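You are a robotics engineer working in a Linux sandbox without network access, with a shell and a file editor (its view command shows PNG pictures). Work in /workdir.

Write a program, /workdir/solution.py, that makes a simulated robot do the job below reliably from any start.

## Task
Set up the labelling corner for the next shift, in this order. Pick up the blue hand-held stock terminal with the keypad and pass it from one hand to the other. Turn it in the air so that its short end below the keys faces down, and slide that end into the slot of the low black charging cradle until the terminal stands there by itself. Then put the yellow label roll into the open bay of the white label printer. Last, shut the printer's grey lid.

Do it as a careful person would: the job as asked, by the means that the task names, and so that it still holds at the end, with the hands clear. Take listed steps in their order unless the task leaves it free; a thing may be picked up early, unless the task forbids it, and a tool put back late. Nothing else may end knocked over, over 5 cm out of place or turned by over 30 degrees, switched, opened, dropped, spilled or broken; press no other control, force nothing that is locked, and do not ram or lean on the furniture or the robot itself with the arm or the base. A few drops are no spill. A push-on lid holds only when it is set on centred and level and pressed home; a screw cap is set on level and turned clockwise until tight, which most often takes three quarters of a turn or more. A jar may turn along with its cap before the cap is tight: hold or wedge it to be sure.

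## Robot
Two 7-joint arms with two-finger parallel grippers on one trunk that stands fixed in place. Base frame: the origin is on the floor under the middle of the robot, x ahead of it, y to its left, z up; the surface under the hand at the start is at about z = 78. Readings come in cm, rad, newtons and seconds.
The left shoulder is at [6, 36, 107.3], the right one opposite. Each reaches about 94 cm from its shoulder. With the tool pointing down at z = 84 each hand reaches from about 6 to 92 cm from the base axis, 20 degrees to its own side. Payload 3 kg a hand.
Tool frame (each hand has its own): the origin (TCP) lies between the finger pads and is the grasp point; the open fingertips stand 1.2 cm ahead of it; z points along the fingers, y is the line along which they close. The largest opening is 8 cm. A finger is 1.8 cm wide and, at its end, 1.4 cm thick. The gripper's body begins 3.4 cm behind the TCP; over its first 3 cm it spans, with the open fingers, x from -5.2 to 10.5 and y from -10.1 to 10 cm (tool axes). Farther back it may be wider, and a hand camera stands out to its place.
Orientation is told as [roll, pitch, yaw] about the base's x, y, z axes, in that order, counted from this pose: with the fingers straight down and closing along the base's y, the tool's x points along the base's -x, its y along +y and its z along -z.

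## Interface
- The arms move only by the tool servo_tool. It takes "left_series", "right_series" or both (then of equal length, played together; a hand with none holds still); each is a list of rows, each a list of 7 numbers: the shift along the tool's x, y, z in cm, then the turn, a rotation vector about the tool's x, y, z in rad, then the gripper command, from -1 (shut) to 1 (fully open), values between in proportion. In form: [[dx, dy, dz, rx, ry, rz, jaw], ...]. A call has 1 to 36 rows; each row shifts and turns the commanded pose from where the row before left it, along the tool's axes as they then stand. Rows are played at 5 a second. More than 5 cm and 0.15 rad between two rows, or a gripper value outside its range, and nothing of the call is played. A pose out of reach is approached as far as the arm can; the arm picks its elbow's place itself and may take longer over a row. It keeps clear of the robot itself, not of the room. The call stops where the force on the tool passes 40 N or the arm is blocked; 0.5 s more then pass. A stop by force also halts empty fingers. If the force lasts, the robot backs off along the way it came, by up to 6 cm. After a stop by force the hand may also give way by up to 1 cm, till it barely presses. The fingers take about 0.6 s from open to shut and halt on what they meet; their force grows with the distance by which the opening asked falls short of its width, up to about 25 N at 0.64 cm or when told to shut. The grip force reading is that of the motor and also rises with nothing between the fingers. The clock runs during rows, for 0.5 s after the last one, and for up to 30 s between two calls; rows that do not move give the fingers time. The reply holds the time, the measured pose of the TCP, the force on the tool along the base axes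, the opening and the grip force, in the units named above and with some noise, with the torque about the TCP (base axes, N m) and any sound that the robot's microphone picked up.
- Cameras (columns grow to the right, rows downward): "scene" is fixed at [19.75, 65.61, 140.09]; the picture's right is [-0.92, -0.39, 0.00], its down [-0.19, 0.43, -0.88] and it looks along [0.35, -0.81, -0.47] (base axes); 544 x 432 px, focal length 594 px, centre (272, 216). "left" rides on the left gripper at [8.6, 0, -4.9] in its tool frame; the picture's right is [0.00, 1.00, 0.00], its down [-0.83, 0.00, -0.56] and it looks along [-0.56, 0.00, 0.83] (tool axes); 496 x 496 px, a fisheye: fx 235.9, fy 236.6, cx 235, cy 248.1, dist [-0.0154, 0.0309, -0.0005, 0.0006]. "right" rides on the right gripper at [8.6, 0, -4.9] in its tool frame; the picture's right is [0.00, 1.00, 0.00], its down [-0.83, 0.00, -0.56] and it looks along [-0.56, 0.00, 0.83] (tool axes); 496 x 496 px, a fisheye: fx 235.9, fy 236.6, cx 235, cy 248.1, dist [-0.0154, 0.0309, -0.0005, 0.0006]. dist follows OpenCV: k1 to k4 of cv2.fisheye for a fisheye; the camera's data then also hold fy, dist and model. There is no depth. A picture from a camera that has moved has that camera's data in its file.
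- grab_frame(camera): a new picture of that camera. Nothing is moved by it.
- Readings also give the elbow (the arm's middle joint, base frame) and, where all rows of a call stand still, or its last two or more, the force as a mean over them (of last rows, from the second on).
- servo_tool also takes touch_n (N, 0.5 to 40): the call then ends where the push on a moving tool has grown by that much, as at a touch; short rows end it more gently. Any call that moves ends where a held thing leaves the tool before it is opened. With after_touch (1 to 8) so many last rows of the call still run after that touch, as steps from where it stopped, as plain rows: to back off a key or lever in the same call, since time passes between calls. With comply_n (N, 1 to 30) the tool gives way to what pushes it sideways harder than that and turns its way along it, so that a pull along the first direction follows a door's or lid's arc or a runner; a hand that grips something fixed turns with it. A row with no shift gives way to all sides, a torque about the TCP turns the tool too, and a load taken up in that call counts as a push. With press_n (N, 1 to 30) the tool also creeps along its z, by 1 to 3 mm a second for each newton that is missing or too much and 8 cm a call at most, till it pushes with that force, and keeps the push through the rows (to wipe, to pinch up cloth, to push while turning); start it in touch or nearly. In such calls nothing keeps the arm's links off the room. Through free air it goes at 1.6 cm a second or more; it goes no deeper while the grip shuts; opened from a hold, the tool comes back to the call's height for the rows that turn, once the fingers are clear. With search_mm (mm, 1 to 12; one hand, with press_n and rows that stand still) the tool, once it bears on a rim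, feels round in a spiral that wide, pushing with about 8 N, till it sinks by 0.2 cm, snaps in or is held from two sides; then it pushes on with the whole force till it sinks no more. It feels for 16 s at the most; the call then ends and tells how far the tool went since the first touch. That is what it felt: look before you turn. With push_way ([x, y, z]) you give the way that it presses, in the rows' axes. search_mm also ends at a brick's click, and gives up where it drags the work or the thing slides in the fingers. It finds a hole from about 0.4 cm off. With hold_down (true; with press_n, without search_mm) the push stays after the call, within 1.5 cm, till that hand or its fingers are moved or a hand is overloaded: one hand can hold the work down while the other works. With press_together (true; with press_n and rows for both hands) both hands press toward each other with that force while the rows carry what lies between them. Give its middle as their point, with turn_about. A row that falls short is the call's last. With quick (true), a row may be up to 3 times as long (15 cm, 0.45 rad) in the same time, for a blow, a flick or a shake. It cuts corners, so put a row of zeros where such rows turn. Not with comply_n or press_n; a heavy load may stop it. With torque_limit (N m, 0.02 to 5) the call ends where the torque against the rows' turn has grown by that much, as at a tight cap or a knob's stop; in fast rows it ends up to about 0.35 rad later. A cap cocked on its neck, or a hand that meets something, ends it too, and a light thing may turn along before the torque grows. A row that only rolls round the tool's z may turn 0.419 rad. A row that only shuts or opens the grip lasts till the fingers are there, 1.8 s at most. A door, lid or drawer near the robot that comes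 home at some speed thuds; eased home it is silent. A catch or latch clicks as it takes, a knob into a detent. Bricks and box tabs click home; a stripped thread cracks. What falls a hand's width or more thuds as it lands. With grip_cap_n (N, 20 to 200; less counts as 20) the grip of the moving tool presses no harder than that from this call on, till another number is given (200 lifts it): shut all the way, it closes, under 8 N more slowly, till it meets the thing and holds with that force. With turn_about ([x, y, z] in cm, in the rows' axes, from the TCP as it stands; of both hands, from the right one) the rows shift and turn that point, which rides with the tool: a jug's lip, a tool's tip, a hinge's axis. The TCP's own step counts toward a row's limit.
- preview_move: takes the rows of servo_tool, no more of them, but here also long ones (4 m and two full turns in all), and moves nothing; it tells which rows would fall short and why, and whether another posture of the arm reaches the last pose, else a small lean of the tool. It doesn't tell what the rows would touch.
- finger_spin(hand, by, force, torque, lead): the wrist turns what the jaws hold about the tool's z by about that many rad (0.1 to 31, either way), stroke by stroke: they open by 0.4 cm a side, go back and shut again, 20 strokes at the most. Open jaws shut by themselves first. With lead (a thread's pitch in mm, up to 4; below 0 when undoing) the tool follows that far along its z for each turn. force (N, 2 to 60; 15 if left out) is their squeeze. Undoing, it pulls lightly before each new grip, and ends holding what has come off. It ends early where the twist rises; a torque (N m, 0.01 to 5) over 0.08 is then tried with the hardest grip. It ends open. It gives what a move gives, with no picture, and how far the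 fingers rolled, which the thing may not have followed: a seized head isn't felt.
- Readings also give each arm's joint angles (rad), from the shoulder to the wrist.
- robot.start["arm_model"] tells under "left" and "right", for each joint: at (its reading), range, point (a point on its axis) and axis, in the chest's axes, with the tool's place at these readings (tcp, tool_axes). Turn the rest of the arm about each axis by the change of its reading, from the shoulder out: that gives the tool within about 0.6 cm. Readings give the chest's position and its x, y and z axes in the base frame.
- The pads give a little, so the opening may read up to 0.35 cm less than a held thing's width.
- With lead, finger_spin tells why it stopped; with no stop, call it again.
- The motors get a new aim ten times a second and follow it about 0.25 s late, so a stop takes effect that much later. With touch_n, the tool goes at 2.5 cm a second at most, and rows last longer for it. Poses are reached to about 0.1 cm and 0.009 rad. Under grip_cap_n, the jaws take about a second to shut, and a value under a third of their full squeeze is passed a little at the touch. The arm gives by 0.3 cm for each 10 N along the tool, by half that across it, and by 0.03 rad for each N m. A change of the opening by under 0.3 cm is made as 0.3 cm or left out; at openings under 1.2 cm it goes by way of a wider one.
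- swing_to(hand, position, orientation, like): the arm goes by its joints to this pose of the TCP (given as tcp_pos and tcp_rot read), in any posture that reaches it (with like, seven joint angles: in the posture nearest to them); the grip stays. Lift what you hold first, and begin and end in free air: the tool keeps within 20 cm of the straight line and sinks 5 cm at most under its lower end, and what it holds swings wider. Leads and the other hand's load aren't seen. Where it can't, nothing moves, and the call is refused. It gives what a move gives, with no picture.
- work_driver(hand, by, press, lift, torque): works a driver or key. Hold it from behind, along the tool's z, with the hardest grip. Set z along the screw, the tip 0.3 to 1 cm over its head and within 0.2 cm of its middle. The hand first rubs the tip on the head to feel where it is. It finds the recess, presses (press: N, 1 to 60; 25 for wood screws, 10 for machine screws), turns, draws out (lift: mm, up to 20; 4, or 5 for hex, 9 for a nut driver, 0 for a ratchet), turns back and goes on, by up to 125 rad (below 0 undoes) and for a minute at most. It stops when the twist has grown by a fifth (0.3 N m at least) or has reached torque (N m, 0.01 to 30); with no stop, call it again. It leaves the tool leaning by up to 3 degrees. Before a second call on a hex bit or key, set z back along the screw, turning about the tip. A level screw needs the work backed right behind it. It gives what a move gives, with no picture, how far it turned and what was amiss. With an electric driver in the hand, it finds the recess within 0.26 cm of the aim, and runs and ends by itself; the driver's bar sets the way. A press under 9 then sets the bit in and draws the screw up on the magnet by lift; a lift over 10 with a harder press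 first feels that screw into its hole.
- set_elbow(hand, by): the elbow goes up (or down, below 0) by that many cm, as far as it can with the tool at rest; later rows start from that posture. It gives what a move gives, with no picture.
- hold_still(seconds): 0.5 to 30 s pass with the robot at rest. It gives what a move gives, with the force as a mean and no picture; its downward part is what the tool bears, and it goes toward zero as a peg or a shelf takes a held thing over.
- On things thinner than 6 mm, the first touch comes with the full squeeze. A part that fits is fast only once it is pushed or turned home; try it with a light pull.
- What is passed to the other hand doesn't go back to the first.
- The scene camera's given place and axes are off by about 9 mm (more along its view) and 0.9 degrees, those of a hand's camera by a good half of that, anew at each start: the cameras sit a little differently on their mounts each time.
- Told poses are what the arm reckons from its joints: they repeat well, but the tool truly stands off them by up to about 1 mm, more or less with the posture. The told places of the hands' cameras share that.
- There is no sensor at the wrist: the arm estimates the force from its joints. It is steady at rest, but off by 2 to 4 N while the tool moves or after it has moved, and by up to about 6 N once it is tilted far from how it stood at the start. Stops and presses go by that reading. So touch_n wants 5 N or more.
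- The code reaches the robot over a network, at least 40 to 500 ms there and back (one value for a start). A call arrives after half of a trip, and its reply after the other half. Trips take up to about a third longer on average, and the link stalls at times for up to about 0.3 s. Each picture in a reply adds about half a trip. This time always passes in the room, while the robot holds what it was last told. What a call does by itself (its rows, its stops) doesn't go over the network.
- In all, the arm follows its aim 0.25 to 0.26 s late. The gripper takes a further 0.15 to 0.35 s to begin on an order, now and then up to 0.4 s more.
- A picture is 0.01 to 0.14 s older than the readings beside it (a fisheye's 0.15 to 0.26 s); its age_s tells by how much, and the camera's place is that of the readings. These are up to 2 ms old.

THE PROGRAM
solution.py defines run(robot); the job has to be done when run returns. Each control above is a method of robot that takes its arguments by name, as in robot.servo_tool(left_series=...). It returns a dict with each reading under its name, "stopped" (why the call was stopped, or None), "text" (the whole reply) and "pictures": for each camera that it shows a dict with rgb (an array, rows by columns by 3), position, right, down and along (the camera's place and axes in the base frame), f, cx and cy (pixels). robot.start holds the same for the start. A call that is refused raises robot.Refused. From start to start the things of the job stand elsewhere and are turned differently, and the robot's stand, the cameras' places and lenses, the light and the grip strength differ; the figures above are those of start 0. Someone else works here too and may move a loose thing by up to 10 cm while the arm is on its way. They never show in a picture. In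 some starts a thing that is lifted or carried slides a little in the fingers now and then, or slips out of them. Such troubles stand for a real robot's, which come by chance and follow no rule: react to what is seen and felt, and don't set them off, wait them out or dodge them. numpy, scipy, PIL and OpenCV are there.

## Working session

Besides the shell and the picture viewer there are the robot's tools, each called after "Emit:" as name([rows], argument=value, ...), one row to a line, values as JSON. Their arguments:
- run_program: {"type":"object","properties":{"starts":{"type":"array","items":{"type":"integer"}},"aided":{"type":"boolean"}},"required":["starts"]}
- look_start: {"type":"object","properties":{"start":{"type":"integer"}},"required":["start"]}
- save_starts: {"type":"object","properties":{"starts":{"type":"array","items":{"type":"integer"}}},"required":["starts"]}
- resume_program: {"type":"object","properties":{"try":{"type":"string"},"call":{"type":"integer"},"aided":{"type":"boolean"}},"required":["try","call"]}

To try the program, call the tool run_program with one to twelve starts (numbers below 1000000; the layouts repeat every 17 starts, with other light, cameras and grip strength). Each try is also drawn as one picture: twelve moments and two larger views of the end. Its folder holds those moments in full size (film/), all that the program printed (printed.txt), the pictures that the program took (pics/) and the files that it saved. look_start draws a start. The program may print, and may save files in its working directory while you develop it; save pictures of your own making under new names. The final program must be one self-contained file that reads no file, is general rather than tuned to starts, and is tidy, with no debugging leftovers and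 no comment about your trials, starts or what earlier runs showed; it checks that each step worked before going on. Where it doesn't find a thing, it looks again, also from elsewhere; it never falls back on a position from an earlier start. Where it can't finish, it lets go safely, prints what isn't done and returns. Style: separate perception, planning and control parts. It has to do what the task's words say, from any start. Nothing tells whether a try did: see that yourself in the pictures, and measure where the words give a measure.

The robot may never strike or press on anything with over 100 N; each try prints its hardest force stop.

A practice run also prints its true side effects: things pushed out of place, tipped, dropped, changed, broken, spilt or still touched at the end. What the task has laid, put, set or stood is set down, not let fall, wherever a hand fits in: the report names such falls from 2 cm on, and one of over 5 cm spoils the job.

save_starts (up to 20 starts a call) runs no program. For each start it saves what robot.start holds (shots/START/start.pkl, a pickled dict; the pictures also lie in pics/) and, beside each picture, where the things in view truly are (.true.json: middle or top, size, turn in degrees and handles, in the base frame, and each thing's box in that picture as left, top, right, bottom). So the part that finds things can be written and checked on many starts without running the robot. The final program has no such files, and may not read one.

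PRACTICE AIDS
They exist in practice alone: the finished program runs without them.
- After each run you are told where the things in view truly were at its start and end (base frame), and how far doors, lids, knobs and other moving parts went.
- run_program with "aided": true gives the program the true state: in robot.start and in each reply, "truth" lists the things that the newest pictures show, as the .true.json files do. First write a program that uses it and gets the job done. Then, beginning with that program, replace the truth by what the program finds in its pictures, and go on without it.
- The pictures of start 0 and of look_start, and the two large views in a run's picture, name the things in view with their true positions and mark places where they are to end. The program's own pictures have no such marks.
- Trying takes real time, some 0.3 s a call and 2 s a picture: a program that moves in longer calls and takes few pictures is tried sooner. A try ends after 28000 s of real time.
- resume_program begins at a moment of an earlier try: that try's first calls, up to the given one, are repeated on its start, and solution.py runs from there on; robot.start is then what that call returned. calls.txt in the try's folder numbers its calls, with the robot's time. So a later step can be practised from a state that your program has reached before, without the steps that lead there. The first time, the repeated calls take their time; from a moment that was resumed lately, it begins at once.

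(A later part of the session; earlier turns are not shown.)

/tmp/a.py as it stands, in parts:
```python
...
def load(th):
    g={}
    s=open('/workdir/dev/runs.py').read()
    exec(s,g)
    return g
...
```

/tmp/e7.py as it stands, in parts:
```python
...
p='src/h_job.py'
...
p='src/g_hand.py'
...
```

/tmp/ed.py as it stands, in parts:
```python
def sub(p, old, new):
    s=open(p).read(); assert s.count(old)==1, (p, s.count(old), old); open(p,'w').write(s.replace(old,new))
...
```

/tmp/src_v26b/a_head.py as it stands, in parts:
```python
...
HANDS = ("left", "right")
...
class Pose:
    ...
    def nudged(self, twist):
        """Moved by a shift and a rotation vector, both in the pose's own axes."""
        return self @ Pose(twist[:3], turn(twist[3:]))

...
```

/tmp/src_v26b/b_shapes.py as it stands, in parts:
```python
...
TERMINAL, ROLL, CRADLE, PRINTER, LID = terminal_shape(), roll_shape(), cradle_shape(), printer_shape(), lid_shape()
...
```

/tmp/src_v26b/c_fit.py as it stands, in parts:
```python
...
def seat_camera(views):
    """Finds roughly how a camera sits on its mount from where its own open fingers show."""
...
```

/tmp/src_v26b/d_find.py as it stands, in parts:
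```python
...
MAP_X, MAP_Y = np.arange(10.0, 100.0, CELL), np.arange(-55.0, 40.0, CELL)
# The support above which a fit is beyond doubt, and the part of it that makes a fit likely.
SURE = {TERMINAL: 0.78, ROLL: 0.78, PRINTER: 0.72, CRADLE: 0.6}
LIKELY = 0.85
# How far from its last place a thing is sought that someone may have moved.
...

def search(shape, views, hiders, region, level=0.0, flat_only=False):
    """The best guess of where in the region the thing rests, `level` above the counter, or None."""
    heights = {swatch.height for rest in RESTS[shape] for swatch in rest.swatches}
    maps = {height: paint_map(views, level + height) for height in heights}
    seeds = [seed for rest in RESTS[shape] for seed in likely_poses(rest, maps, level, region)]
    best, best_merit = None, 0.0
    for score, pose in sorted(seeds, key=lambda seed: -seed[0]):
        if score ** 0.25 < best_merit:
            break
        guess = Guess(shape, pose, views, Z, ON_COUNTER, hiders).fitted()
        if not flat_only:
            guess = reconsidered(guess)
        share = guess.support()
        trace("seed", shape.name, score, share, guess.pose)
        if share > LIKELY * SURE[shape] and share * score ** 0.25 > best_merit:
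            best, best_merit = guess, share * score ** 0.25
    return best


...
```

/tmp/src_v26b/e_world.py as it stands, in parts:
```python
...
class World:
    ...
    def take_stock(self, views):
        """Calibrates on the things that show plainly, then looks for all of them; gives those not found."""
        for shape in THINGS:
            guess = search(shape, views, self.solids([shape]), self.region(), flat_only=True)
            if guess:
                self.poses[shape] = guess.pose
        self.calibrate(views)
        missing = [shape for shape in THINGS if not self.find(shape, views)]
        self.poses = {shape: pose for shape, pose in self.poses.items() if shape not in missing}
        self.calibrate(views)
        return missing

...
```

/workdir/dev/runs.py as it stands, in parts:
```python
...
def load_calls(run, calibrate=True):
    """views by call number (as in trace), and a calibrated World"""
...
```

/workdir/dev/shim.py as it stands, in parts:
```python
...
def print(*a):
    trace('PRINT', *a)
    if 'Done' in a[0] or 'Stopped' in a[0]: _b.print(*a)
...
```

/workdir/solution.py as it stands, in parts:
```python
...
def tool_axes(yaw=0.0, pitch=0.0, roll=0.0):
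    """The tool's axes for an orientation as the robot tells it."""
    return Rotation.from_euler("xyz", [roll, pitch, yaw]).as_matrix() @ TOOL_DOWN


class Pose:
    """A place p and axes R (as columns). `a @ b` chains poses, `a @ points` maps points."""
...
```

```bash
cd /workdir; grep -v 'TRUE\|propped\|flip?\|preview' runs/033_start143/trace.txt | awk -F'[# ]' '$2<56' | cut -c1-170 | awk '/seed/{n++; if(n>40) next} {print}' | head -90; ls runs/033_start143/pics | head -30
```

```text
#1 t3 play right 9 <40.00 -43.00 112.00|0.0 0.0 20.0>  err [-0.01  0.08 -0.04] w 7.99 F [-0.7  0.6  0.5]  
#2 t5 play left 4 <52.00 24.00 108.00|0.0 -8.0 -15.0>  err [-0.02  0.09 -0.07] w 7.99 F [1.8 1.1 2.8]  
#5 t8 play left 8 <62.00 22.00 104.00|0.0 5.0 -70.0>  err [ 0.05 -0.03  0.07] w 7.99 F [1.4 0.8 1.7]  
#8 t12 play left 11 <58.00 9.00 104.00|-20.0 10.0 0.0>  err [-0.03  0.02  0.02] w 7.99 F [1.3 1.2 0.4]  
#11 t17 play left 11 <44.00 42.00 112.00|-0.0 0.0 -20.0>  err [-0.09  0.03 -0.02] w 7.99 F [ 2.1 -0.7  2.3]  
#12 t19 play right 7 <44.00 -20.00 108.00|-0.0 22.0 -0.0>  err [-0.21 -0.14 -0.01] w 7.99 F [ 1.6 -0.5  0.6]  
#13 t21 play right 1 <44.00 -20.00 108.00|-0.0 22.0 -0.0>  err [-0.05  0.09 -0.06] w 7.99 F [1.1 0.1 0. ]  
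#16 t24 play right 4 <57.00 -24.00 106.00|0.0 -3.0 -0.0>  err [0.06 0.05 0.1 ] w 7.99 F [ 0.2  0.4 -0.6]  
#19 t28 play right 9 <52.00 -14.00 104.00|0.0 15.0 60.0>  err [0.05 0.01 0.03] w 7.99 F [-0.4 -1.1  0.4]  
#22 t32 play right 12 <57.00 -2.00 104.00|0.0 5.0 -25.0>  err [-0.07 -0.01 -0.04] w 7.99 F [-0.2  0.6  0.2]  
#24 t33 seed printer 0.35 0.53 <74.64 -1.24 78.12|-0.0 0.1 -0.2>
#24 t33 seed printer 0.13 0.17 <20.02 32.97 78.00|-0.0 -0.0 82.6>
#24 t33 seed printer 0.12 0.15 <31.76 21.78 78.00|0.0 0.0 -37.5>
#24 t33 seed printer 0.12 0.15 <25.49 31.13 78.00|0.0 0.0 58.3>
#24 t33 seed printer 0.12 0.15 <60.54 11.52 78.01|-0.0 0.0 97.7>
#24 t33 seed printer 0.12 0.14 <19.02 -47.79 78.00|0.0 0.0 -35.0>
#24 t33 seed cradle 0.57 0.48 <79.80 14.59 78.03|-0.0 0.0 -1.1>
#24 t33 seed cradle 0.45 0.11 <67.69 38.20 78.00|0.0 -0.0 -90.1>
#24 t33 seed cradle 0.45 0.26 <79.17 13.01 78.01|0.0 0.0 42.5>
#24 t33 seed cradle 0.44 0.10 <72.67 38.70 78.00|0.0 0.0 -74.4>
#24 t33 seed cradle 0.44 0.27 <75.83 -25.87 78.00|0.0 0.0 -0.4>
#24 t33 seed cradle 0.42 0.12 <14.05 -21.79 78.00|-0.0 -0.0 -0.1>
#24 t33 seed terminal 0.94 0.08 <71.25 38.87 85.75|-37.0 -90.0 145.3>
#24 t33 seed terminal 0.49 0.52 <49.66 3.18 79.23|0.0 0.0 -0.4>
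#24 t33 seed terminal 0.31 0.18 <55.70 2.64 79.21|0.0 0.0 -6.4>
#24 t33 seed terminal 0.15 0.42 <47.27 3.19 79.22|0.0 -0.0 -0.3>
#24 t33 seed terminal 0.15 0.42 <47.27 3.19 79.22|-0.0 0.0 179.7>
#24 t33 seed terminal 0.14 0.17 <88.56 -38.75 85.75|10.5 -90.0 66.2>
#24 t33 seed terminal 0.12 0.16 <44.20 1.82 81.49|90.0 0.0 -92.7>
#24 t33 seed terminal 0.12 0.17 <44.12 1.95 81.50|90.0 -0.0 89.7>
#24 t33 seed terminal 0.12 0.17 <44.12 1.95 81.50|-90.0 0.0 -90.3>
#24 t33 seed terminal 0.12 0.17 <44.14 1.87 81.50|-90.0 0.0 88.2>
#24 t33 seed terminal 0.12 0.28 <51.76 3.05 79.23|-0.0 -0.0 178.4>
#24 t33 seed terminal 0.11 0.30 <49.71 4.62 81.52|90.0 0.0 -0.4>
#24 t33 seed terminal 0.11 0.36 <49.62 4.67 81.53|90.0 0.0 179.7>
#24 t33 seed terminal 0.11 0.33 <49.94 4.63 81.52|-90.0 0.0 -0.1>
#24 t33 seed terminal 0.11 0.30 <49.64 4.60 81.52|-90.0 0.0 179.6>
#24 t33 seed terminal 0.09 0.25 <49.57 2.35 81.49|90.0 -0.0 -19.3>
#24 t33 seed terminal 0.09 0.30 <49.82 2.46 81.49|90.0 -0.0 159.8>
#24 t33 seed terminal 0.09 0.24 <49.05 2.56 81.50|-90.0 -0.0 -25.1>
#24 t33 seed terminal 0.09 0.26 <49.44 2.34 81.49|-90.0 0.0 161.6>
#24 t33 seed terminal 0.07 0.17 <45.50 -2.34 79.19|-0.0 -0.0 -90.0>
#24 t33 seed terminal 0.07 0.23 <47.26 4.27 85.75|179.2 -90.0 -176.0>
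#24 t33 seed terminal 0.06 0.20 <48.32 2.76 85.75|143.1 -90.0 -17.1>
#24 t33 seed terminal 0.06 0.18 <48.67 1.33 85.75|72.7 -90.0 2.7>
#24 t33 seed terminal 0.05 0.20 <48.78 2.33 85.75|-179.8 -90.0 -144.9>
#24 t33 seed terminal 0.05 0.34 <46.94 3.20 79.22|-0.0 0.0 179.6>
#24 t33 seed label roll 0.32 0.60 <44.50 -10.19 81.12|0.0 0.0 -0.0>
#24 t33 seed label roll 0.14 0.19 <44.93 -5.00 81.09|-1.6 90.0 173.8>
#24 t33 seed label roll 0.13 0.17 <45.52 -5.89 81.10|-171.3 90.0 -89.8>
#25 t65 play right 7 <44.00 -20.00 108.00|-0.0 22.0 -0.0>  err [-0.06 -0.04  0.03] w 7.99 F [ 0.5 -0.5 -0.2]  
#28 t68 play right 4 <57.00 -24.00 106.00|-0.0 -3.0 0.0>  err [ 0.07 -0.01 -0.02] w 7.99 F [-0.8  1.1 -0.1]  
#30 t69 accept? printer 2 0.91 <74.72 -0.93 78.00|0.0 -0.0 -0.8>
#31 t72 play right 8 <40.00 -43.00 112.00|0.0 0.0 20.0>  err [-0.03 -0.02 -0.01] w 7.99 F [ 0.7 -0.5  0.3]  
#32 t74 play left 6 <52.00 24.00 108.00|0.0 -8.0 -15.0>  err [0.02 0.01 0.04] w 7.99 F [1.9 1.  1.5]  
#35 t77 play left 8 <62.00 22.00 104.00|0.0 5.0 -70.0>  err [ 0.01 -0.04  0.11] w 7.99 F [0.7 1.  0.7]  
#37 t78 accept? cradle 2 0.52 <79.59 14.51 78.00|-0.0 -0.0 0.5>
#38 t81 play left 9 <44.00 42.00 112.00|0.0 0.0 -20.0>  err [ 0.03  0.11 -0.05] w 7.99 F [ 1.1 -0.7  0.9]  
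#39 t83 play right 7 <44.00 -20.00 108.00|-0.0 22.0 -0.0>  err [0.   0.05 0.08] w 7.99 F [ 0.3 -0.6  1.3]  
#42 t86 play right 4 <57.00 -24.00 106.00|-0.0 -3.0 0.0>  err [0.05 0.02 0.02] w 7.99 F [ 0.1 -1.  -1.7]  
#44 t87 accept? terminal 2 0.94 <49.63 3.31 79.21|0.0 0.0 -0.3>
#45 t94 play right 4 <44.00 -20.00 108.00|-0.0 22.0 -0.0>  err [ 0.03 -0.02 -0.06] w 7.99 F [ 1.  -1.1  0.2]  
#48 t96 play right 4 <57.00 -24.00 106.00|0.0 -3.0 0.0>  err [ 0.01  0.   -0.03] w 7.99 F [-0.3 -0.3 -0.3]  
#50 t98 accept? label roll 2 0.88 <44.47 -10.09 81.11|0.0 0.0 -0.0>
#51 t99 play left 1 <44.00 42.00 112.00|0.0 0.0 -20.0>  err [0.05 0.04 0.01] w 7.99 F [2.8 0.9 1.1]  
#53 t100 clutter [..]
#54 t103 play left 4 <44.05 42.03 112.00|0.1 -0.1 -20.1>  err [0. 0. 0.] w 5.40 F [2.6 0.9 1.5]  
000_left.json
000_left.png
000_right.json
000_right.png
000_scene.json
000_scene.png
005_left.json
005_left.png
008_left.json
008_left.png
012_left.json
012_left.png
018_right.json
018_right.png
022_right.json
022_right.png
025_right.json
025_right.png
029_right.json
029_right.png
033_right.json
033_right.png
036_right.json
036_right.png
041_left.json
041_left.png
045_left.json
045_left.png
050_right.json
050_right.png
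```

```bash
cd /workdir; cat src/c_fit.py; cat dev/runs.py; ls dev
```

```text
# ======================================================================================
# Perception: pictures, and fitting shapes to them
# ======================================================================================

PIXEL = 1 / 236
LENS_CIRCLE = 1.08
MOUNT_SPREAD = np.array([0.2, 0.2, 0.3, 0.007, 0.007, 0.007])
FAINTEST_EDGE = np.array([0.012, 0.008, 0.008])
ON_COUNTER = (3.0, 0.02, 0.5, 0.001)
PROPPED = (3.0, 1.5, 0.5, 0.3)
SEATED = (0.5, 0.5, 0.05, 0.05)
IN_FINGERS = (1.5, 0.1, 0.3, 0.01)
FEWEST_EDGES = 25


def ramp(value, none, full):
    return np.clip((value - none) / (full - none), 0.0, 1.0)


class Mount:
    """Where a camera is told to sit on its tool, and the twist by which it is truly off."""

    def __init__(self, picture, tool):
        left, _, right = np.linalg.svd(np.array([picture["right"], picture["down"], picture["along"]]).T)
        self.told = tool.inverse() @ Pose(picture["position"], left @ right)
        self.first, self.error = np.zeros(6), np.zeros(6)


class View:
    """One picture of a hand's fisheye camera, with the pose and opening of that hand."""

    def __init__(self, picture, mount, tool, opening):
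        self.told = tool @ mount.told
        self.mount, self.tool, self.gripper = mount, tool, gripper_shape(opening)
        self.focal = np.array([picture["f"], picture.get("fy", picture["f"])])
        self.centre = np.array([picture["cx"], picture["cy"]])
        self.lens = np.r_[np.array(picture["dist"])[::-1], 1.0]
        self.blinds = placed(self.gripper, tool)
        self.channels = self._channels(picture["rgb"])
        self.paints = self._paints(self.channels)
        self.bare = self._bare(self.channels)
        self.size = np.array(self.channels.shape[1::-1])

    @staticmethod
    def _channels(rgb):
        """Brightness, blueness and yellowness, with the bright grey surfaces taken as (1, 0, 0)."""
        colour = cv2.GaussianBlur(rgb.astype(np.float32), (0, 0), 0.7)
        pixels = colour[::4, ::4].reshape(-1, 3)
        level = pixels.min(1)
        white = np.median(pixels[level >= np.percentile(level, 75)], axis=0)
        red, green, blue = np.moveaxis(colour / np.maximum(white, 1.0), -1, 0)
        return np.dstack([(red + green + blue) / 3, blue - red, (red + green) / 2 - blue])

    @staticmethod
    def _paints(channels):
        """How well, from 0 to 1, each pixel passes for pale, blue, yellow and black."""
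        grey = channels[..., GREY]
        blue, yellow = channels[..., BLUE] / (grey + 0.1), channels[..., YELLOW] / (grey + 0.1)
        greenish = blue + yellow
        return np.dstack([ramp(grey, 0.35, 0.6) * ramp(np.abs(blue), 0.35, 0.2),
                          ramp(blue, 0.25, 0.42) * ramp(blue - 2 * greenish, 0.08, 0.2) * ramp(grey, 0.12, 0.25),
                          ramp(yellow - 2 * np.abs(greenish), 0.15, 0.4), ramp(grey, 0.35, 0.18)])

    @staticmethod
    def _bare(channels):
        """1 where the picture shows a wide, plain, pale surface such as the counter's."""
        level = np.log(channels[..., GREY] + 0.15)
        detail = np.abs(cv2.GaussianBlur(level, (0, 0), 1.2) - cv2.GaussianBlur(level, (0, 0), 2.6))
        grey, blue, _ = np.moveaxis(cv2.GaussianBlur(channels, (0, 0), 1.2), -1, 0)
        plain = (detail < 0.016) & (grey > 0.33) & (np.abs(blue) < 0.16 * (grey + 0.1))
        brush = cv2.getStructuringElement(cv2.MORPH_ELLIPSE, (13, 13))
        regions, _ = ndimage.label(cv2.morphologyEx(plain.astype(np.uint8), cv2.MORPH_OPEN, brush))
        wide = (np.bincount(regions.ravel()) > 2000)[regions] & (regions > 0)
        return cv2.dilate(wide.astype(np.float32), np.ones((5, 5), np.uint8))

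    @property
    def pose(self):
        return self.told.nudged(self.mount.error)

    def pixels(self, rays):
        """Where directions in the base frame show in the picture, and whether they do."""
        local = rays @ self.pose.R
        side = np.maximum(np.hypot(local[..., 0], local[..., 1]), 1e-9)
        angle = np.arctan2(side, local[..., 2])
        radius = angle * np.polyval(self.lens, np.minimum(angle, 1.6) ** 2)
        spot = local[..., :2] * (radius / side)[..., None] * self.focal + self.centre
        return spot, (angle < LENS_CIRCLE) & ((spot > 1) & (spot < self.size - 2)).all(-1)

    def rays(self, spots):
        flat = (np.asarray(spots, float) - self.centre) / self.focal
        radius = np.maximum(np.linalg.norm(flat, axis=-1), 1e-9)
        angle = radius
        for _ in range(6):
            angle = radius / np.polyval(self.lens, angle ** 2)
        local = np.concatenate([flat * (np.sin(angle) / radius)[..., None], np.cos(angle)[..., None]], -1)
        return local @ self.pose.R.T

    def along(self, rays, image=None):
        """The picture's values along a two-dimensional array of directions."""
        spot, inside = self.pixels(rays)
        spot = spot.astype(np.float32)
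        return cv2.remap(self.channels if image is None else image, spot[..., 0], spot[..., 1],
                         cv2.INTER_LINEAR), inside

    def at(self, points, image=None):
        """The picture's values at a two-dimensional array of points, and which of them it shows."""
        origin = self.pose.p
        rays = points - origin
        values, inside = self.along(rays, image)
        hidden = ray_hits(self.blinds, origin, rays.reshape(-1, 3), 0.0, 1.0, 0.3)
        return values, inside & ~hidden.reshape(inside.shape)


Edges = namedtuple("Edges", "index point across channel sign")
Matches = namedtuple("Matches", "index point normal weight")


def visible_edges(shape, pose, view, hiders):
    """The edge samples that the view should show, each with the direction across its edge."""
    eye = pose.inverse() @ view.pose.p
    sight = unit(shape.point - eye)
    across = unit(np.cross(shape.tangent, sight))
    facing_a, facing_b = dot(shape.a, sight) < 0, dot(shape.b, sight) < 0
    corner, mark = shape.kind == CORNER, shape.kind == MARK
    crease = corner & facing_a & facing_b
    outline = (corner & (facing_a != facing_b)) | (shape.kind == BARREL)
    outward = np.where(mark[:, None], shape.b, np.where(crease[:, None], shape.b - shape.a, shape.a + shape.b))
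    across *= np.where((dot(across, outward) < 0) & (shape.kind != BARREL), -1, 1)[:, None]
    # A round edge shows its outline where the line of sight grazes it.
    square = shape.point - eye - dot(shape.point - eye, shape.tangent)[:, None] * shape.tangent
    graze = np.minimum(shape.radius / np.maximum(np.linalg.norm(square, axis=1), 1e-9), 0.9)[:, None] * outline[:, None]
    across = across * np.sqrt(1 - graze ** 2) - unit(square) * graze
    point = shape.point + shape.radius[:, None] * np.where(crease[:, None], unit(shape.a + shape.b), across)
    channel, sign = shape.channel.copy(), np.where(crease, shape.crease, shape.outline)

    # The rim of a coloured thing's pale end stands out by its brightness only.
    pale_end = outline & corner & facing_a & (shape.crease > 0)
    channel[pale_end], sign[pale_end] = GREY, 0
    # Against the thing itself an outline may be lighter or darker.
    ray, distance = unit(point - eye), np.linalg.norm(point - eye, axis=1)
    sign[outline & ray_hits(shape.solids, eye, unit(point + 0.35 * across - eye), 0.0, 1e3, 0.0)] = 0

    shown = outline | (crease & (shape.crease != 0)) | (mark & (dot(shape.a, sight) < -0.26))
    shown &= np.abs(dot(shape.tangent, sight)) < 0.96
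    if shape is not view.gripper:
        shown &= ~ray_hits(shape.solids, eye, ray, 0.0, distance, -0.1 - 0.3 * shape.radius[corner].max())
        shown &= ~ray_hits(view.blinds + hiders, view.pose.p, ray @ pose.R.T, 0.0, distance - 0.3, 0.2)
    shown &= view.pixels(ray @ pose.R.T)[1]
    return Edges(np.flatnonzero(shown), pose @ point[shown], across[shown] @ pose.R.T, channel[shown], sign[shown])


def match_edges(shape, pose, view, reach, hiders):
    """Looks up to `reach` cm to both sides of every expected edge for the one in the picture.

    A match is a plane through the camera in which the point should lie; weight 0 means none.
    """
    edges = visible_edges(shape, pose, view, hiders)
    count = len(edges.index)
    if count == 0:
        return Matches(edges.index, edges.point, edges.across, np.zeros(0))
    sight = edges.point - view.pose.p
    span = np.maximum(reach / np.linalg.norm(sight, axis=1), 3 * PIXEL)
    sight = unit(sight)
    across = unit(edges.across - dot(edges.across, sight)[:, None] * sight)
    steps = np.linspace(-1, 1, 31)
    rays = sight[:, None] + (span[:, None] * steps)[..., None] * across[:, None]
    beside = 1.2 * PIXEL * np.cross(sight, across)[:, None]
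    values, inside = view.along(rays)
    values = (values + view.along(rays + beside)[0] + view.along(rays - beside)[0]) / 3
    rows = np.arange(count)
    profile = ndimage.gaussian_filter1d(values[rows, :, edges.channel], 1.0, axis=1, mode="nearest")
    stride = span * (steps[1] - steps[0])
    slope = np.gradient(profile, axis=1) / np.minimum(stride / PIXEL, 1.0)[:, None]
    slope = np.where(edges.sign[:, None] == 0, np.abs(slope), slope * edges.sign[:, None])
    before, here, after = slope[:, :-2], slope[:, 1:-1], slope[:, 2:]
    peaks = (here >= before) & (here > after) & inside[:, 1:-1] & (here > FAINTEST_EDGE[edges.channel, None])
    merit = np.where(peaks, here * np.exp(-1.5 * steps[1:-1] ** 2), 0.0)
    best = merit.argmax(1)
    before, here, after = before[rows, best], here[rows, best], after[rows, best]
    fine = np.clip(0.5 * (after - before) / np.maximum(2 * here - before - after, 1e-9), -0.5, 0.5)
    offset = span * steps[1:-1][best] + fine * stride
    weight = np.where(merit[rows, best] > 0, np.minimum(here / (4 * FAINTEST_EDGE[edges.channel]), 1.0), 0.0)
    return Matches(edges.index, edges.point, unit(across - offset[:, None] * sight), weight)


class Guess:
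    """A thing's pose while it is being fitted to some views.

    It lies on a plane with the given normal; `leeway` tells how far it may slide, lift, turn
    and tip there. `hiders` are the solids that may stand in front of it.
    """

    def __init__(self, shape, pose, views, normal, leeway, hiders=()):
        self.shape, self.pose, self.first, self.views, self.hiders = shape, pose, pose, views, list(hiders)
        self.normal = normal
        along = np.outer(normal @ pose.R, normal @ pose.R)
        slide, lift, spin, tip = np.array(leeway) ** -2.0
        self.stiffness = block_diag(slide * (np.eye(3) - along) + lift * along,
                                    tip * (np.eye(3) - along) + spin * along)
        if shape is ROLL:
            self.stiffness[5, 5] += 1e8

    def matches(self, reach):
        return [(view, match_edges(self.shape, self.pose, view, reach, self.hiders)) for view in self.views]

    def rival(self, pose, leeway):
        return Guess(self.shape, pose, self.views, self.normal, leeway, self.hiders)

    def tally(self):
        """How many edges the pictures show where the guess has them, and how many they should."""
        seen = expected = 0
        for view, found in self.matches(0.4):
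            sight = found.point - view.pose.p
            slack = np.maximum(1.3 * PIXEL * np.linalg.norm(sight, axis=1), 0.15)
            seen += np.sum((np.abs(dot(found.normal, sight)) < slack) * np.minimum(2 * found.weight, 1.0))
            expected += len(found.index)
        return seen, expected

    def support(self):
        seen, expected = self.tally()
        return seen / max(expected, FEWEST_EDGES)

    def evidence(self):
        """The edges that speak for the guess, less those that speak against it."""
        seen, expected = self.tally()
        return 2 * seen - expected

    def fitted(self, reaches=(1.2, 0.8, 0.5, 0.3, 0.3)):
        fit([self], reaches)
        return self


def fit(guesses, reaches, mounts=()):
    """Moves the guesses, and the cameras' mounts where given, onto the pictures' edges."""
    slot = {item: slice(6 * i, 6 * i + 6) for i, item in enumerate([*guesses, *mounts])}
    stiffness = block_diag(*[guess.stiffness for guess in guesses], *[np.diag(MOUNT_SPREAD ** -2.0)] * len(mounts))
    for reach in reaches:
        blocks = []
        for guess in guesses:
            for view, found in guess.matches(reach):
                camera, axes = view.pose, guess.pose.R
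                sight = found.point - camera.p
                distance = np.linalg.norm(sight, axis=1)
                pull = found.normal / distance[:, None]
                jacobian = np.zeros((len(distance), len(stiffness)))
                jacobian[:, slot[guess]] = np.hstack([pull @ axes, np.cross(found.point - guess.pose.p, pull) @ axes])
                if view.mount in mounts:
                    jacobian[:, slot[view.mount]] = -np.hstack([pull @ camera.R, np.cross(sight, pull) @ camera.R])
                blocks.append((jacobian, dot(pull, sight), found.weight / (PIXEL ** 2 + (0.1 / distance) ** 2),
                               np.maximum(0.25 * reach / distance, 0.8 * PIXEL)))
        jacobian, error, weight, tolerance = (np.concatenate(part) for part in zip(*blocks))
        strayed = np.concatenate([guess.first.twist_to(guess.pose) for guess in guesses]
                                 + [mount.error - mount.first for mount in mounts])
        step = np.zeros(len(stiffness))
        for _ in range(5):
            weighted = jacobian.T * (weight / (1 + ((error + jacobian @ step) / tolerance) ** 2))
            step = -np.linalg.solve(weighted @ jacobian + stiffness, weighted @ error + stiffness @ strayed)
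        for guess in guesses:
            guess.pose = guess.pose.nudged(step[slot[guess]])
        for mount in mounts:
            mount.error = mount.error + step[slot[mount]]


def seat_camera(views):
    """Finds roughly how a camera sits on its mount from where its own open fingers show."""
    mount = views[0].mount
    mount.error = np.zeros(6)
    edges = [visible_edges(view.gripper, view.tool, view, []) for view in views]
    best = np.zeros(3)
    for span in (1.4, 0.25):
        steps = np.linspace(-span, span, 15)
        shifts = best + np.stack(np.meshgrid(steps, steps, 1.5 * steps), -1).reshape(-1, 3)
        merit = 0.0
        for view, edge in zip(views, edges):
            sight = edge.point - view.told.p - (shifts @ view.told.R.T)[:, None]
            outer, inner = (view.along(sight + side * edge.across)[0][..., GREY] for side in (0.12, -0.12))
            change = outer - inner
            merit += np.where(edge.sign == 0, 0.5 * np.abs(change), change * edge.sign).clip(-0.25, 0.25).sum(1)
        best = shifts[merit.argmax()]
    mount.first = mount.error = np.r_[best, np.zeros(3)]


exec(open('/workdir/dev/data.py').read())
VERB=[False]
def _fmt(x):
    if isinstance(x, Pose):
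        e = Rotation.from_matrix(x.R).as_euler('xyz', degrees=True) if x.R[2, 2] > 0.2 or abs(x.R[2, 0]) > 0.95 else Rotation.from_matrix(x.R @ TOOL_DOWN).as_euler('xyz', degrees=True)
        return '<%.2f %.2f %.2f|%.1f %.1f %.1f>' % (*x.p, *e)
    if isinstance(x, (float, np.floating)): return '%.2f' % x
    if isinstance(x, tuple): return '(' + ' '.join(map(_fmt, x)) + ')'
    if isinstance(x, np.ndarray) and x.size > 100: return '[..]'
    return str(x)
def P(*a): print(*map(_fmt,a))
def trace(*a):
    if VERB[0]: P(*a)
def load_calls(run, calibrate=True):
    """views by call number (as in trace), and a calibrated World"""
    log=pickle.load(open(f'/workdir/runs/{run}/calls.pkl','rb'))
    st=log[0][2]; M={c:Mount(st['pictures'][c],tcp(st,c)) for c in HANDS}
    V={}; n=0; last=st
    for name,kw,r in log[1:]:
        if isinstance(r,str): continue
        n+=1
        if name=='grab_frame':
            c=kw['camera']
            if c=='scene': continue
            pic=r['pictures'][c]; v=View(pic,M[c],tcp(last,c),last[c+'_grip_width']); v.cam=c; v.rgb=pic['rgb']; v.st=last; v.n=n
            v.truth={t['name']:t for t in (r.get('truth') or [])}
            V[n]=v
        elif 'left_tcp_pos' in r: last=r
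    w=World(); ov=list(V.values())[:7]
    if calibrate:
        for c in HANDS: seat_camera([v for v in ov if v.cam==c])
        w.take_stock(ov)
    return V,w
base.py
data.py
e1.py
e2.py
e3.py
e4.py
mc.py
mont.py
runs.py
s.sh
shim.py
show.py
t.sh
tr.py
vis.py
x1.py
x_drag.py
x_drop.py
x_moved.py
x_passed.py
x_slips.py
```

```bash
cd /workdir; cat > /tmp/e3.py <<'E'
exec(open('/tmp/ed.py').read())
sub('src/d_find.py','''def search(shape, views, hiders, region, level=0.0, flat_only=False):
    """The best guess of where in the region the thing rests, `level` above the counter, or None."""''',
'''def search(shape, views, hiders, region, level=0.0, rough=False):
    """The best guess of where in the region the thing rests, `level` above the counter, or None.

    A rough search is for cameras that aren't calibrated yet, and whose views therefore agree less well.
    """''')
sub('src/d_find.py',"if not flat_only:","if not rough:")
sub('src/d_find.py',"if share > LIKELY * SURE[shape] and","if share > (CONCEIVABLE if rough else LIKELY) * SURE[shape] and")
sub('src/d_find.py','''# The support above which a fit is beyond doubt, and the part of it that makes a fit likely.''',
'''# The support above which a fit is beyond doubt, and the parts of it that make one likely or conceivable.''')
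sub('src/d_find.py',"LIKELY = 0.85","LIKELY, CONCEIVABLE = 0.85, 0.45")
sub('src/e_world.py',"flat_only=True","rough=True")
E
python /tmp/e3.py; head -20 dev/data.py dev/base.py; nproc; ls -d runs/*/calls.pkl | wc -l
cat > dev/stock.py <<'E'
exec(open('/workdir/dev/runs.py').read())
import glob,re,warnings; warnings.simplefilter('ignore')
from multiprocessing import Pool
SH={7:(5,0),8:(0,-5),13:(5,5),15:(5,5)}
def one(a):
    global trace
    run,extra,seed=a; out=[]
    def trace(*x):
        if x[0]=='calibrated': out.append({n[:2]:round(s,2) for n,s,_ in x[1:]})
    try: V,w=load_calls(run,False)
    except Exception as e: return None
    ov=list(V.values())[:7]
    if [v.cam for v in ov]!=['left']*3+['right']*4: return None
    rng=np.random.default_rng(seed)
    for c in HANDS:
        own=[v for v in ov if v.cam==c]; m=own[0].mount
        m.told=m.told.nudged(np.r_[0,0,0,rng.normal(0,extra,3)])
        for v in own: v.told=v.tool@m.told
        seat_camera(own)
    miss=w.take_stock(ov); sh=SH.get(int(run.split('start')[1])%17,(0,0))
    err={s.name[:2]:round(float(np.linalg.norm(w.poses[s].p[:2]-sh-np.array(p))),2) for s,p in ((CRADLE,(75,15)),(PRINTER,(69.75,-1)),(TERMINAL,(44.75,3))) if s in w.poses}
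    return run,[s.name for s in miss],err,out,[np.degrees(np.linalg.norm(ov[i].mount.error[3:])).round(2) for i in (0,3)]
if __name__=='__main__':
    seen={}
    for f in sorted(glob.glob('/workdir/runs/*/calls.pkl')):
        r=f.split('/')[-2]
        if re.match(sys.argv[1],r): seen.setdefault(r.split('start')[1],r)
    with Pool(2) as p: res=[r for r in p.map(one,[(r,float(sys.argv[2]),i) for i,r in enumerate(seen.values())],chunksize=1) if r]
    print(len(res),'runs')
    for k in ('cr','pr','te'):
        e=np.array([r[2][k] for r in res if k in r[2]]); print(k,len(e),'median',np.median(e),'p90',np.percentile(e,90).round(2),'max',e.max())
    for r in res:
        if r[1] or max(r[2].values())>0.4 or len(r[3][0])<4 or min(r[3][-1].values())<0.6 or 'start143' in r[0]: print(*r)
E
./build.sh dev; time python dev/stock.py '03[013]' 0
```

```text
==> dev/data.py <==
import sys,pickle,glob,os
sys.path.insert(0,'/workdir/dev')
src=''.join(open(f).read() for f in sorted(glob.glob('/workdir/src/[a-z]_*.py')))
exec(compile(src,'solution','exec'),globals())
import json
np.set_printoptions(precision=2,suppress=True,linewidth=200)
def tcp(st,c): return Pose(st[c+'_tcp_pos'],tool_axes(*st[c+'_tcp_rot'][::-1]))
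def load(run,cams=('left','right'),settled=None):
    M={}; out=[]
    settled=settled if settled is not None else not run.startswith(('003','004','005'))
    for e in pickle.load(open(f'/workdir/runs/{run}/log.pkl','rb')):
        c=e['cam']
        if c not in cams: continue
        st=e['st']; pic=e['reply']['pictures'][c]
        tool=tcp(st,c)
        if c not in M: M[c]=Mount(pic,tool)
        if not settled:
            M[c].told=Pose([8.6,0,-4.9],np.array([[0,1,0],[-0.8265,0,-0.563],[-0.563,0,0.8265]]).T)
            cam=Mount(pic,Pose()).told; tool=cam@M[c].told.inverse()
        v=View(pic,M[c],tool,st[c+'_grip_width']); v.cam=c; v.rgb=pic['rgb']; v.tag=e['tag']; v.st=st

==> dev/base.py <==
import numpy as np, pickle
from scipy.spatial.transform import Rotation as Rot
R0=np.diag([-1.,1,-1])
def rpy(r,p,y): return Rot.from_euler('xyz',[r,p,y]).as_matrix()@R0
def D(r,p,y): return rpy(*np.radians([r,p,y]))
class Bot:
    def __init__(s,robot):
        s.r=robot; s.st=robot.start; s.jaw={h:np.clip(s.st[h+'_grip_width']/4-1,-1,1) for h in('left','right')}; s.log=[]
    def pose(s,h): return np.array(s.st[h+'_tcp_pos']),rpy(*s.st[h+'_tcp_rot'])
    def rows(s,h,p,R,n=None,step=3.0,turn=0.13,start=None):
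        p0,Ra=start or s.pose(h); p=np.array(p,float)
        if R is None: R=Ra
        w=Rot.from_matrix(Ra.T@R).as_rotvec()
        n=n or max(1,int(np.ceil(max(np.linalg.norm(p-p0)/step,np.linalg.norm(w)/turn))))
        out=[];Rc=Ra
        for i in range(n):
            out.append([*(Rc.T@(p-p0)/n),*(w/n),s.jaw[h]]); Rc=Rc@Rot.from_rotvec(w/n).as_matrix()
        return [[float(v) for v in r] for r in out]
    def call(s,**kw):
        s.st=s.r.servo_tool(**kw); return s.st
2
110
1986 solution.py
20 runs
cr 20 median 0.08 p90 0.12 max 0.18
pr 20 median 0.06 p90 0.09 max 0.2
te 20 median 0.055 p90 0.08 max 0.1
033_start143 [] {'cr': 0.1, 'pr': 0.01, 'te': 0.06} [{'pr': np.float64(0.97), 'cr': np.float64(0.78), 'te': np.float64(0.96), 'la': np.float64(0.95)}, {'pr': np.float64(0.96), 'cr': np.float64(0.79), 'te': np.float64(0.96), 'la': np.float64(0.94)}] [np.float64(1.32), np.float64(0.48)]
real	1m42.563s
user	3m16.292s
sys	0m3.477s
```

```bash
cd /workdir; sed -i 's/n\[:2\]:round(s,2)/n[:2]:round(float(s),2)/; s/\[np.degrees(np.linalg.norm(ov\[i\].mount.error\[3:\])).round(2) for/[round(float(np.degrees(np.linalg.norm(ov[i].mount.error[3:]))),2) for/' dev/stock.py; time python dev/stock.py '0(2[6-9]|3)' 0.009 | cut -c1-260
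```

```text
23 runs
cr 22 median 0.08 p90 0.12 max 0.19
pr 23 median 0.06 p90 0.09 max 0.22
te 23 median 0.06 p90 0.1 max 0.11
031_start132 ['cradle'] {'pr': 0.05, 'te': 0.02} [{'pr': 0.95, 'cr': 0.37, 'te': 0.97, 'la': 0.96}, {'pr': 0.95, 'te': 0.97, 'la': 0.96}] [2.17, 0.62]
031_start134 [] {'cr': 0.06, 'pr': 0.03, 'te': 0.06} [{'pr': 0.94, 'cr': 0.73, 'te': 0.97}, {'pr': 0.94, 'cr': 0.73, 'te': 0.97, 'la': 0.96}] [0.95, 1.72]
033_start143 [] {'cr': 0.08, 'pr': 0.01, 'te': 0.06} [{'pr': 0.96, 'cr': 0.79, 'te': 0.96, 'la': 0.95}, {'pr': 0.96, 'cr': 0.79, 'te': 0.96, 'la': 0.95}] [1.13, 0.87]
033_start151 [] {'cr': 0.12, 'pr': 0.08, 'te': 0.04} [{'pr': 0.94, 'cr': 0.72, 'la': 0.96}, {'pr': 0.93, 'cr': 0.72, 'la': 0.96, 'te': 0.94}] [1.61, 1.26]
real	2m23.603s
user	4m34.032s
sys	0m3.288s
```

```bash
cd /workdir; grep -v 'propped\|flip?\|seed \|TRUE stock' runs/033_start149/trace.txt | awk -F'[# ]' '$2>=157 && $2<=167' | cut -c1-200; python - <<'E'
import numpy as np,pickle
np.set_printoptions(linewidth=250)
h=np.load('runs/033_start149/clutter.npy'); print(h[35:46,24:37])
L=pickle.load(open('runs/033_start149/calls.pkl','rb'))
import solution as S
for i in (162,163,164):
    n,kw,r=L[i]
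    if n=='servo_tool':
        q=L[i-1][2] if 'right_tcp_pos' in L[i-1][2] else L[i-2][2]
        ro,p,y=q['right_tcp_rot']; P=S.Pose(q['right_tcp_pos'],S.tool_axes(y,p,ro))
        for row in kw['right_series']:
            P=P.nudged(np.array(row[:6])); print(i,P.p.round(1),round(np.degrees(P.yaw)),round(row[6],2))
        print(r['stopped'])
E
grep -B3 -A1 'passed 40\|40 N' runs/033_start149/trace.txt | cut -c1-200 | head
```

```text
#157 t245    TRUE label roll [63.0, -26.3, 81.1] 20.00 0
#157 t245 play right 6 <62.99 -26.30 83.60|-0.0 20.1 157.5> {'touch_n': 8.0} err [ 0.    0.02 -0.01] w 7.99 F [-0.8 -1.3 -1.8]  
#158 t247    TRUE label roll [63.0, -26.3, 81.1] 20.00 0
#158 t247 play right 4 <62.99 -26.28 83.59|-0.4 20.1 157.4>  err [0. 0. 0.] w 6.60 F [-0.9 -1.3 -1.6]  
#159 t249    TRUE label roll [63.0, -26.3, 81.1] 20.00 0
#159 t249 play right 4 <62.99 -26.28 83.59|-0.4 20.2 157.4>  err [0. 0. 0.] w 6.05 F [-0.9 -1.2 -1.5]  
#160 t250    TRUE label roll [63.0, -26.3, 81.1] 20.00 0
#161 t250    TRUE label roll [63.0, -26.3, 81.1] 20.00 0
#161 t250 in hand label roll 1 0.98 [-0.    0.    0.04  0.    0.01 -0.  ]
#162 t252    TRUE label roll [62.9, -26.3, 85.6] 20.00 0
#162 t252 play right 3 <62.99 -26.28 88.09|-0.4 20.2 157.4>  err [-0.07 -0.01  0.03] w 6.05 F [-0.7 -0.2 -4. ]  
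#163 t252    TRUE label roll [62.9, -26.3, 85.6] 20.00 0
#163 t252 preview right <73.43 3.96 85.72|0.1 -0.2 -0.2> ok
#164 t257    TRUE label roll [49.6, -16.8, 81.1] -26.00 0
#165 t259    TRUE label roll [49.6, -16.8, 81.1] -26.00 0
#165 t259 INJECT right label roll <50.43 -19.79 95.12|-0.4 20.1 123.6>
#165 t259 PRINT Setback: the label roll slipped out of the right hand; trying again.
#166 t260    TRUE label roll [49.6, -16.8, 81.1] -26.00 0
#166 t260 play right 2 <50.03 -15.14 98.85|-0.3 20.3 106.5>  err [ 0.03  0.02 -0.06] w 0.00 F [-1.  -1.4 -2.4]  
#167 t262    TRUE label roll [49.6, -16.8, 81.1] -26.00 0
#167 t262 play right 3 <50.06 -15.12 109.00|-0.3 20.3 106.5>  err [-0.04  0.    0.05] w 0.00 F [ 0.4 -2.1 -2.7]  
[[ 0  0  0  0  0  0  0  0  0  0  0  0  0]
 [ 0  0  0  0  0  0  0  0  0  0  0  0  0]
 [ 0  0  0  0  0  0  0  0  0  0  0  0  0]
 [ 0  0  0  0  0  0  0  0  0  0  0  0  0]
 [ 0  0  0  3  7  8  8  9 10  0  0  0  0]
 [ 0  0  0  2  6  8  9  9  8  0  0  0  0]
 [ 0  0  0  2  5  8  8  8  5  0  0  0  0]
 [ 0  0  0  0  0  0  0  0  0  0  0  0  0]
 [ 0  0  0  0  0  0  0  0  0  0  0  0  0]
 [ 0  0  0  0  0  0  0  0  0  0  0  0  0]
 [ 0  0  0  0  0  0  0  0  0  0  0  0  0]]
162 [ 63.  -26.3  85.1] -23 -1.0
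162 [ 63.  -26.3  86.6] -23 -1.0
162 [ 63.  -26.3  88.1] -23 -1.0
None
164 [ 62.9 -26.3  89.9] -23 -1.0
164 [ 62.9 -26.3  91.6] -23 -1.0
164 [ 62.9 -26.3  93.4] -23 -1.0
164 [ 62.9 -26.3  95.1] -23 -1.0
164 [ 60.8 -26.3  95.1] -23 -1.0
164 [ 58.8 -26.3  95.1] -23 -1.0
164 [ 56.7 -26.3  95.1] -23 -1.0
164 [ 54.6 -26.3  95.1] -23 -1.0
164 [ 52.5 -26.3  95.1] -23 -1.0
164 [ 50.4 -26.3  95.1] -23 -1.0
164 [ 50.4 -25.2  95.1] -28 -1.0
164 [ 50.4 -24.1  95.1] -34 -1.0
164 [ 50.4 -23.   95.1] -39 -1.0
164 [ 50.4 -22.   95.1] -45 -1.0
164 [ 50.4 -20.9  95.1] -51 -1.0
164 [ 50.4 -19.8  95.1] -56 0.89
164 [ 50.4 -18.7  95.1] -62 0.89
164 [ 50.4 -17.6  95.1] -68 0.89
164 [ 50.4 -16.5  95.1] -73 0.89
164 [ 50.4 -16.5  95.1] -73 0.89
164 [ 50.4 -16.5  95.1] -73 0.89
None
```

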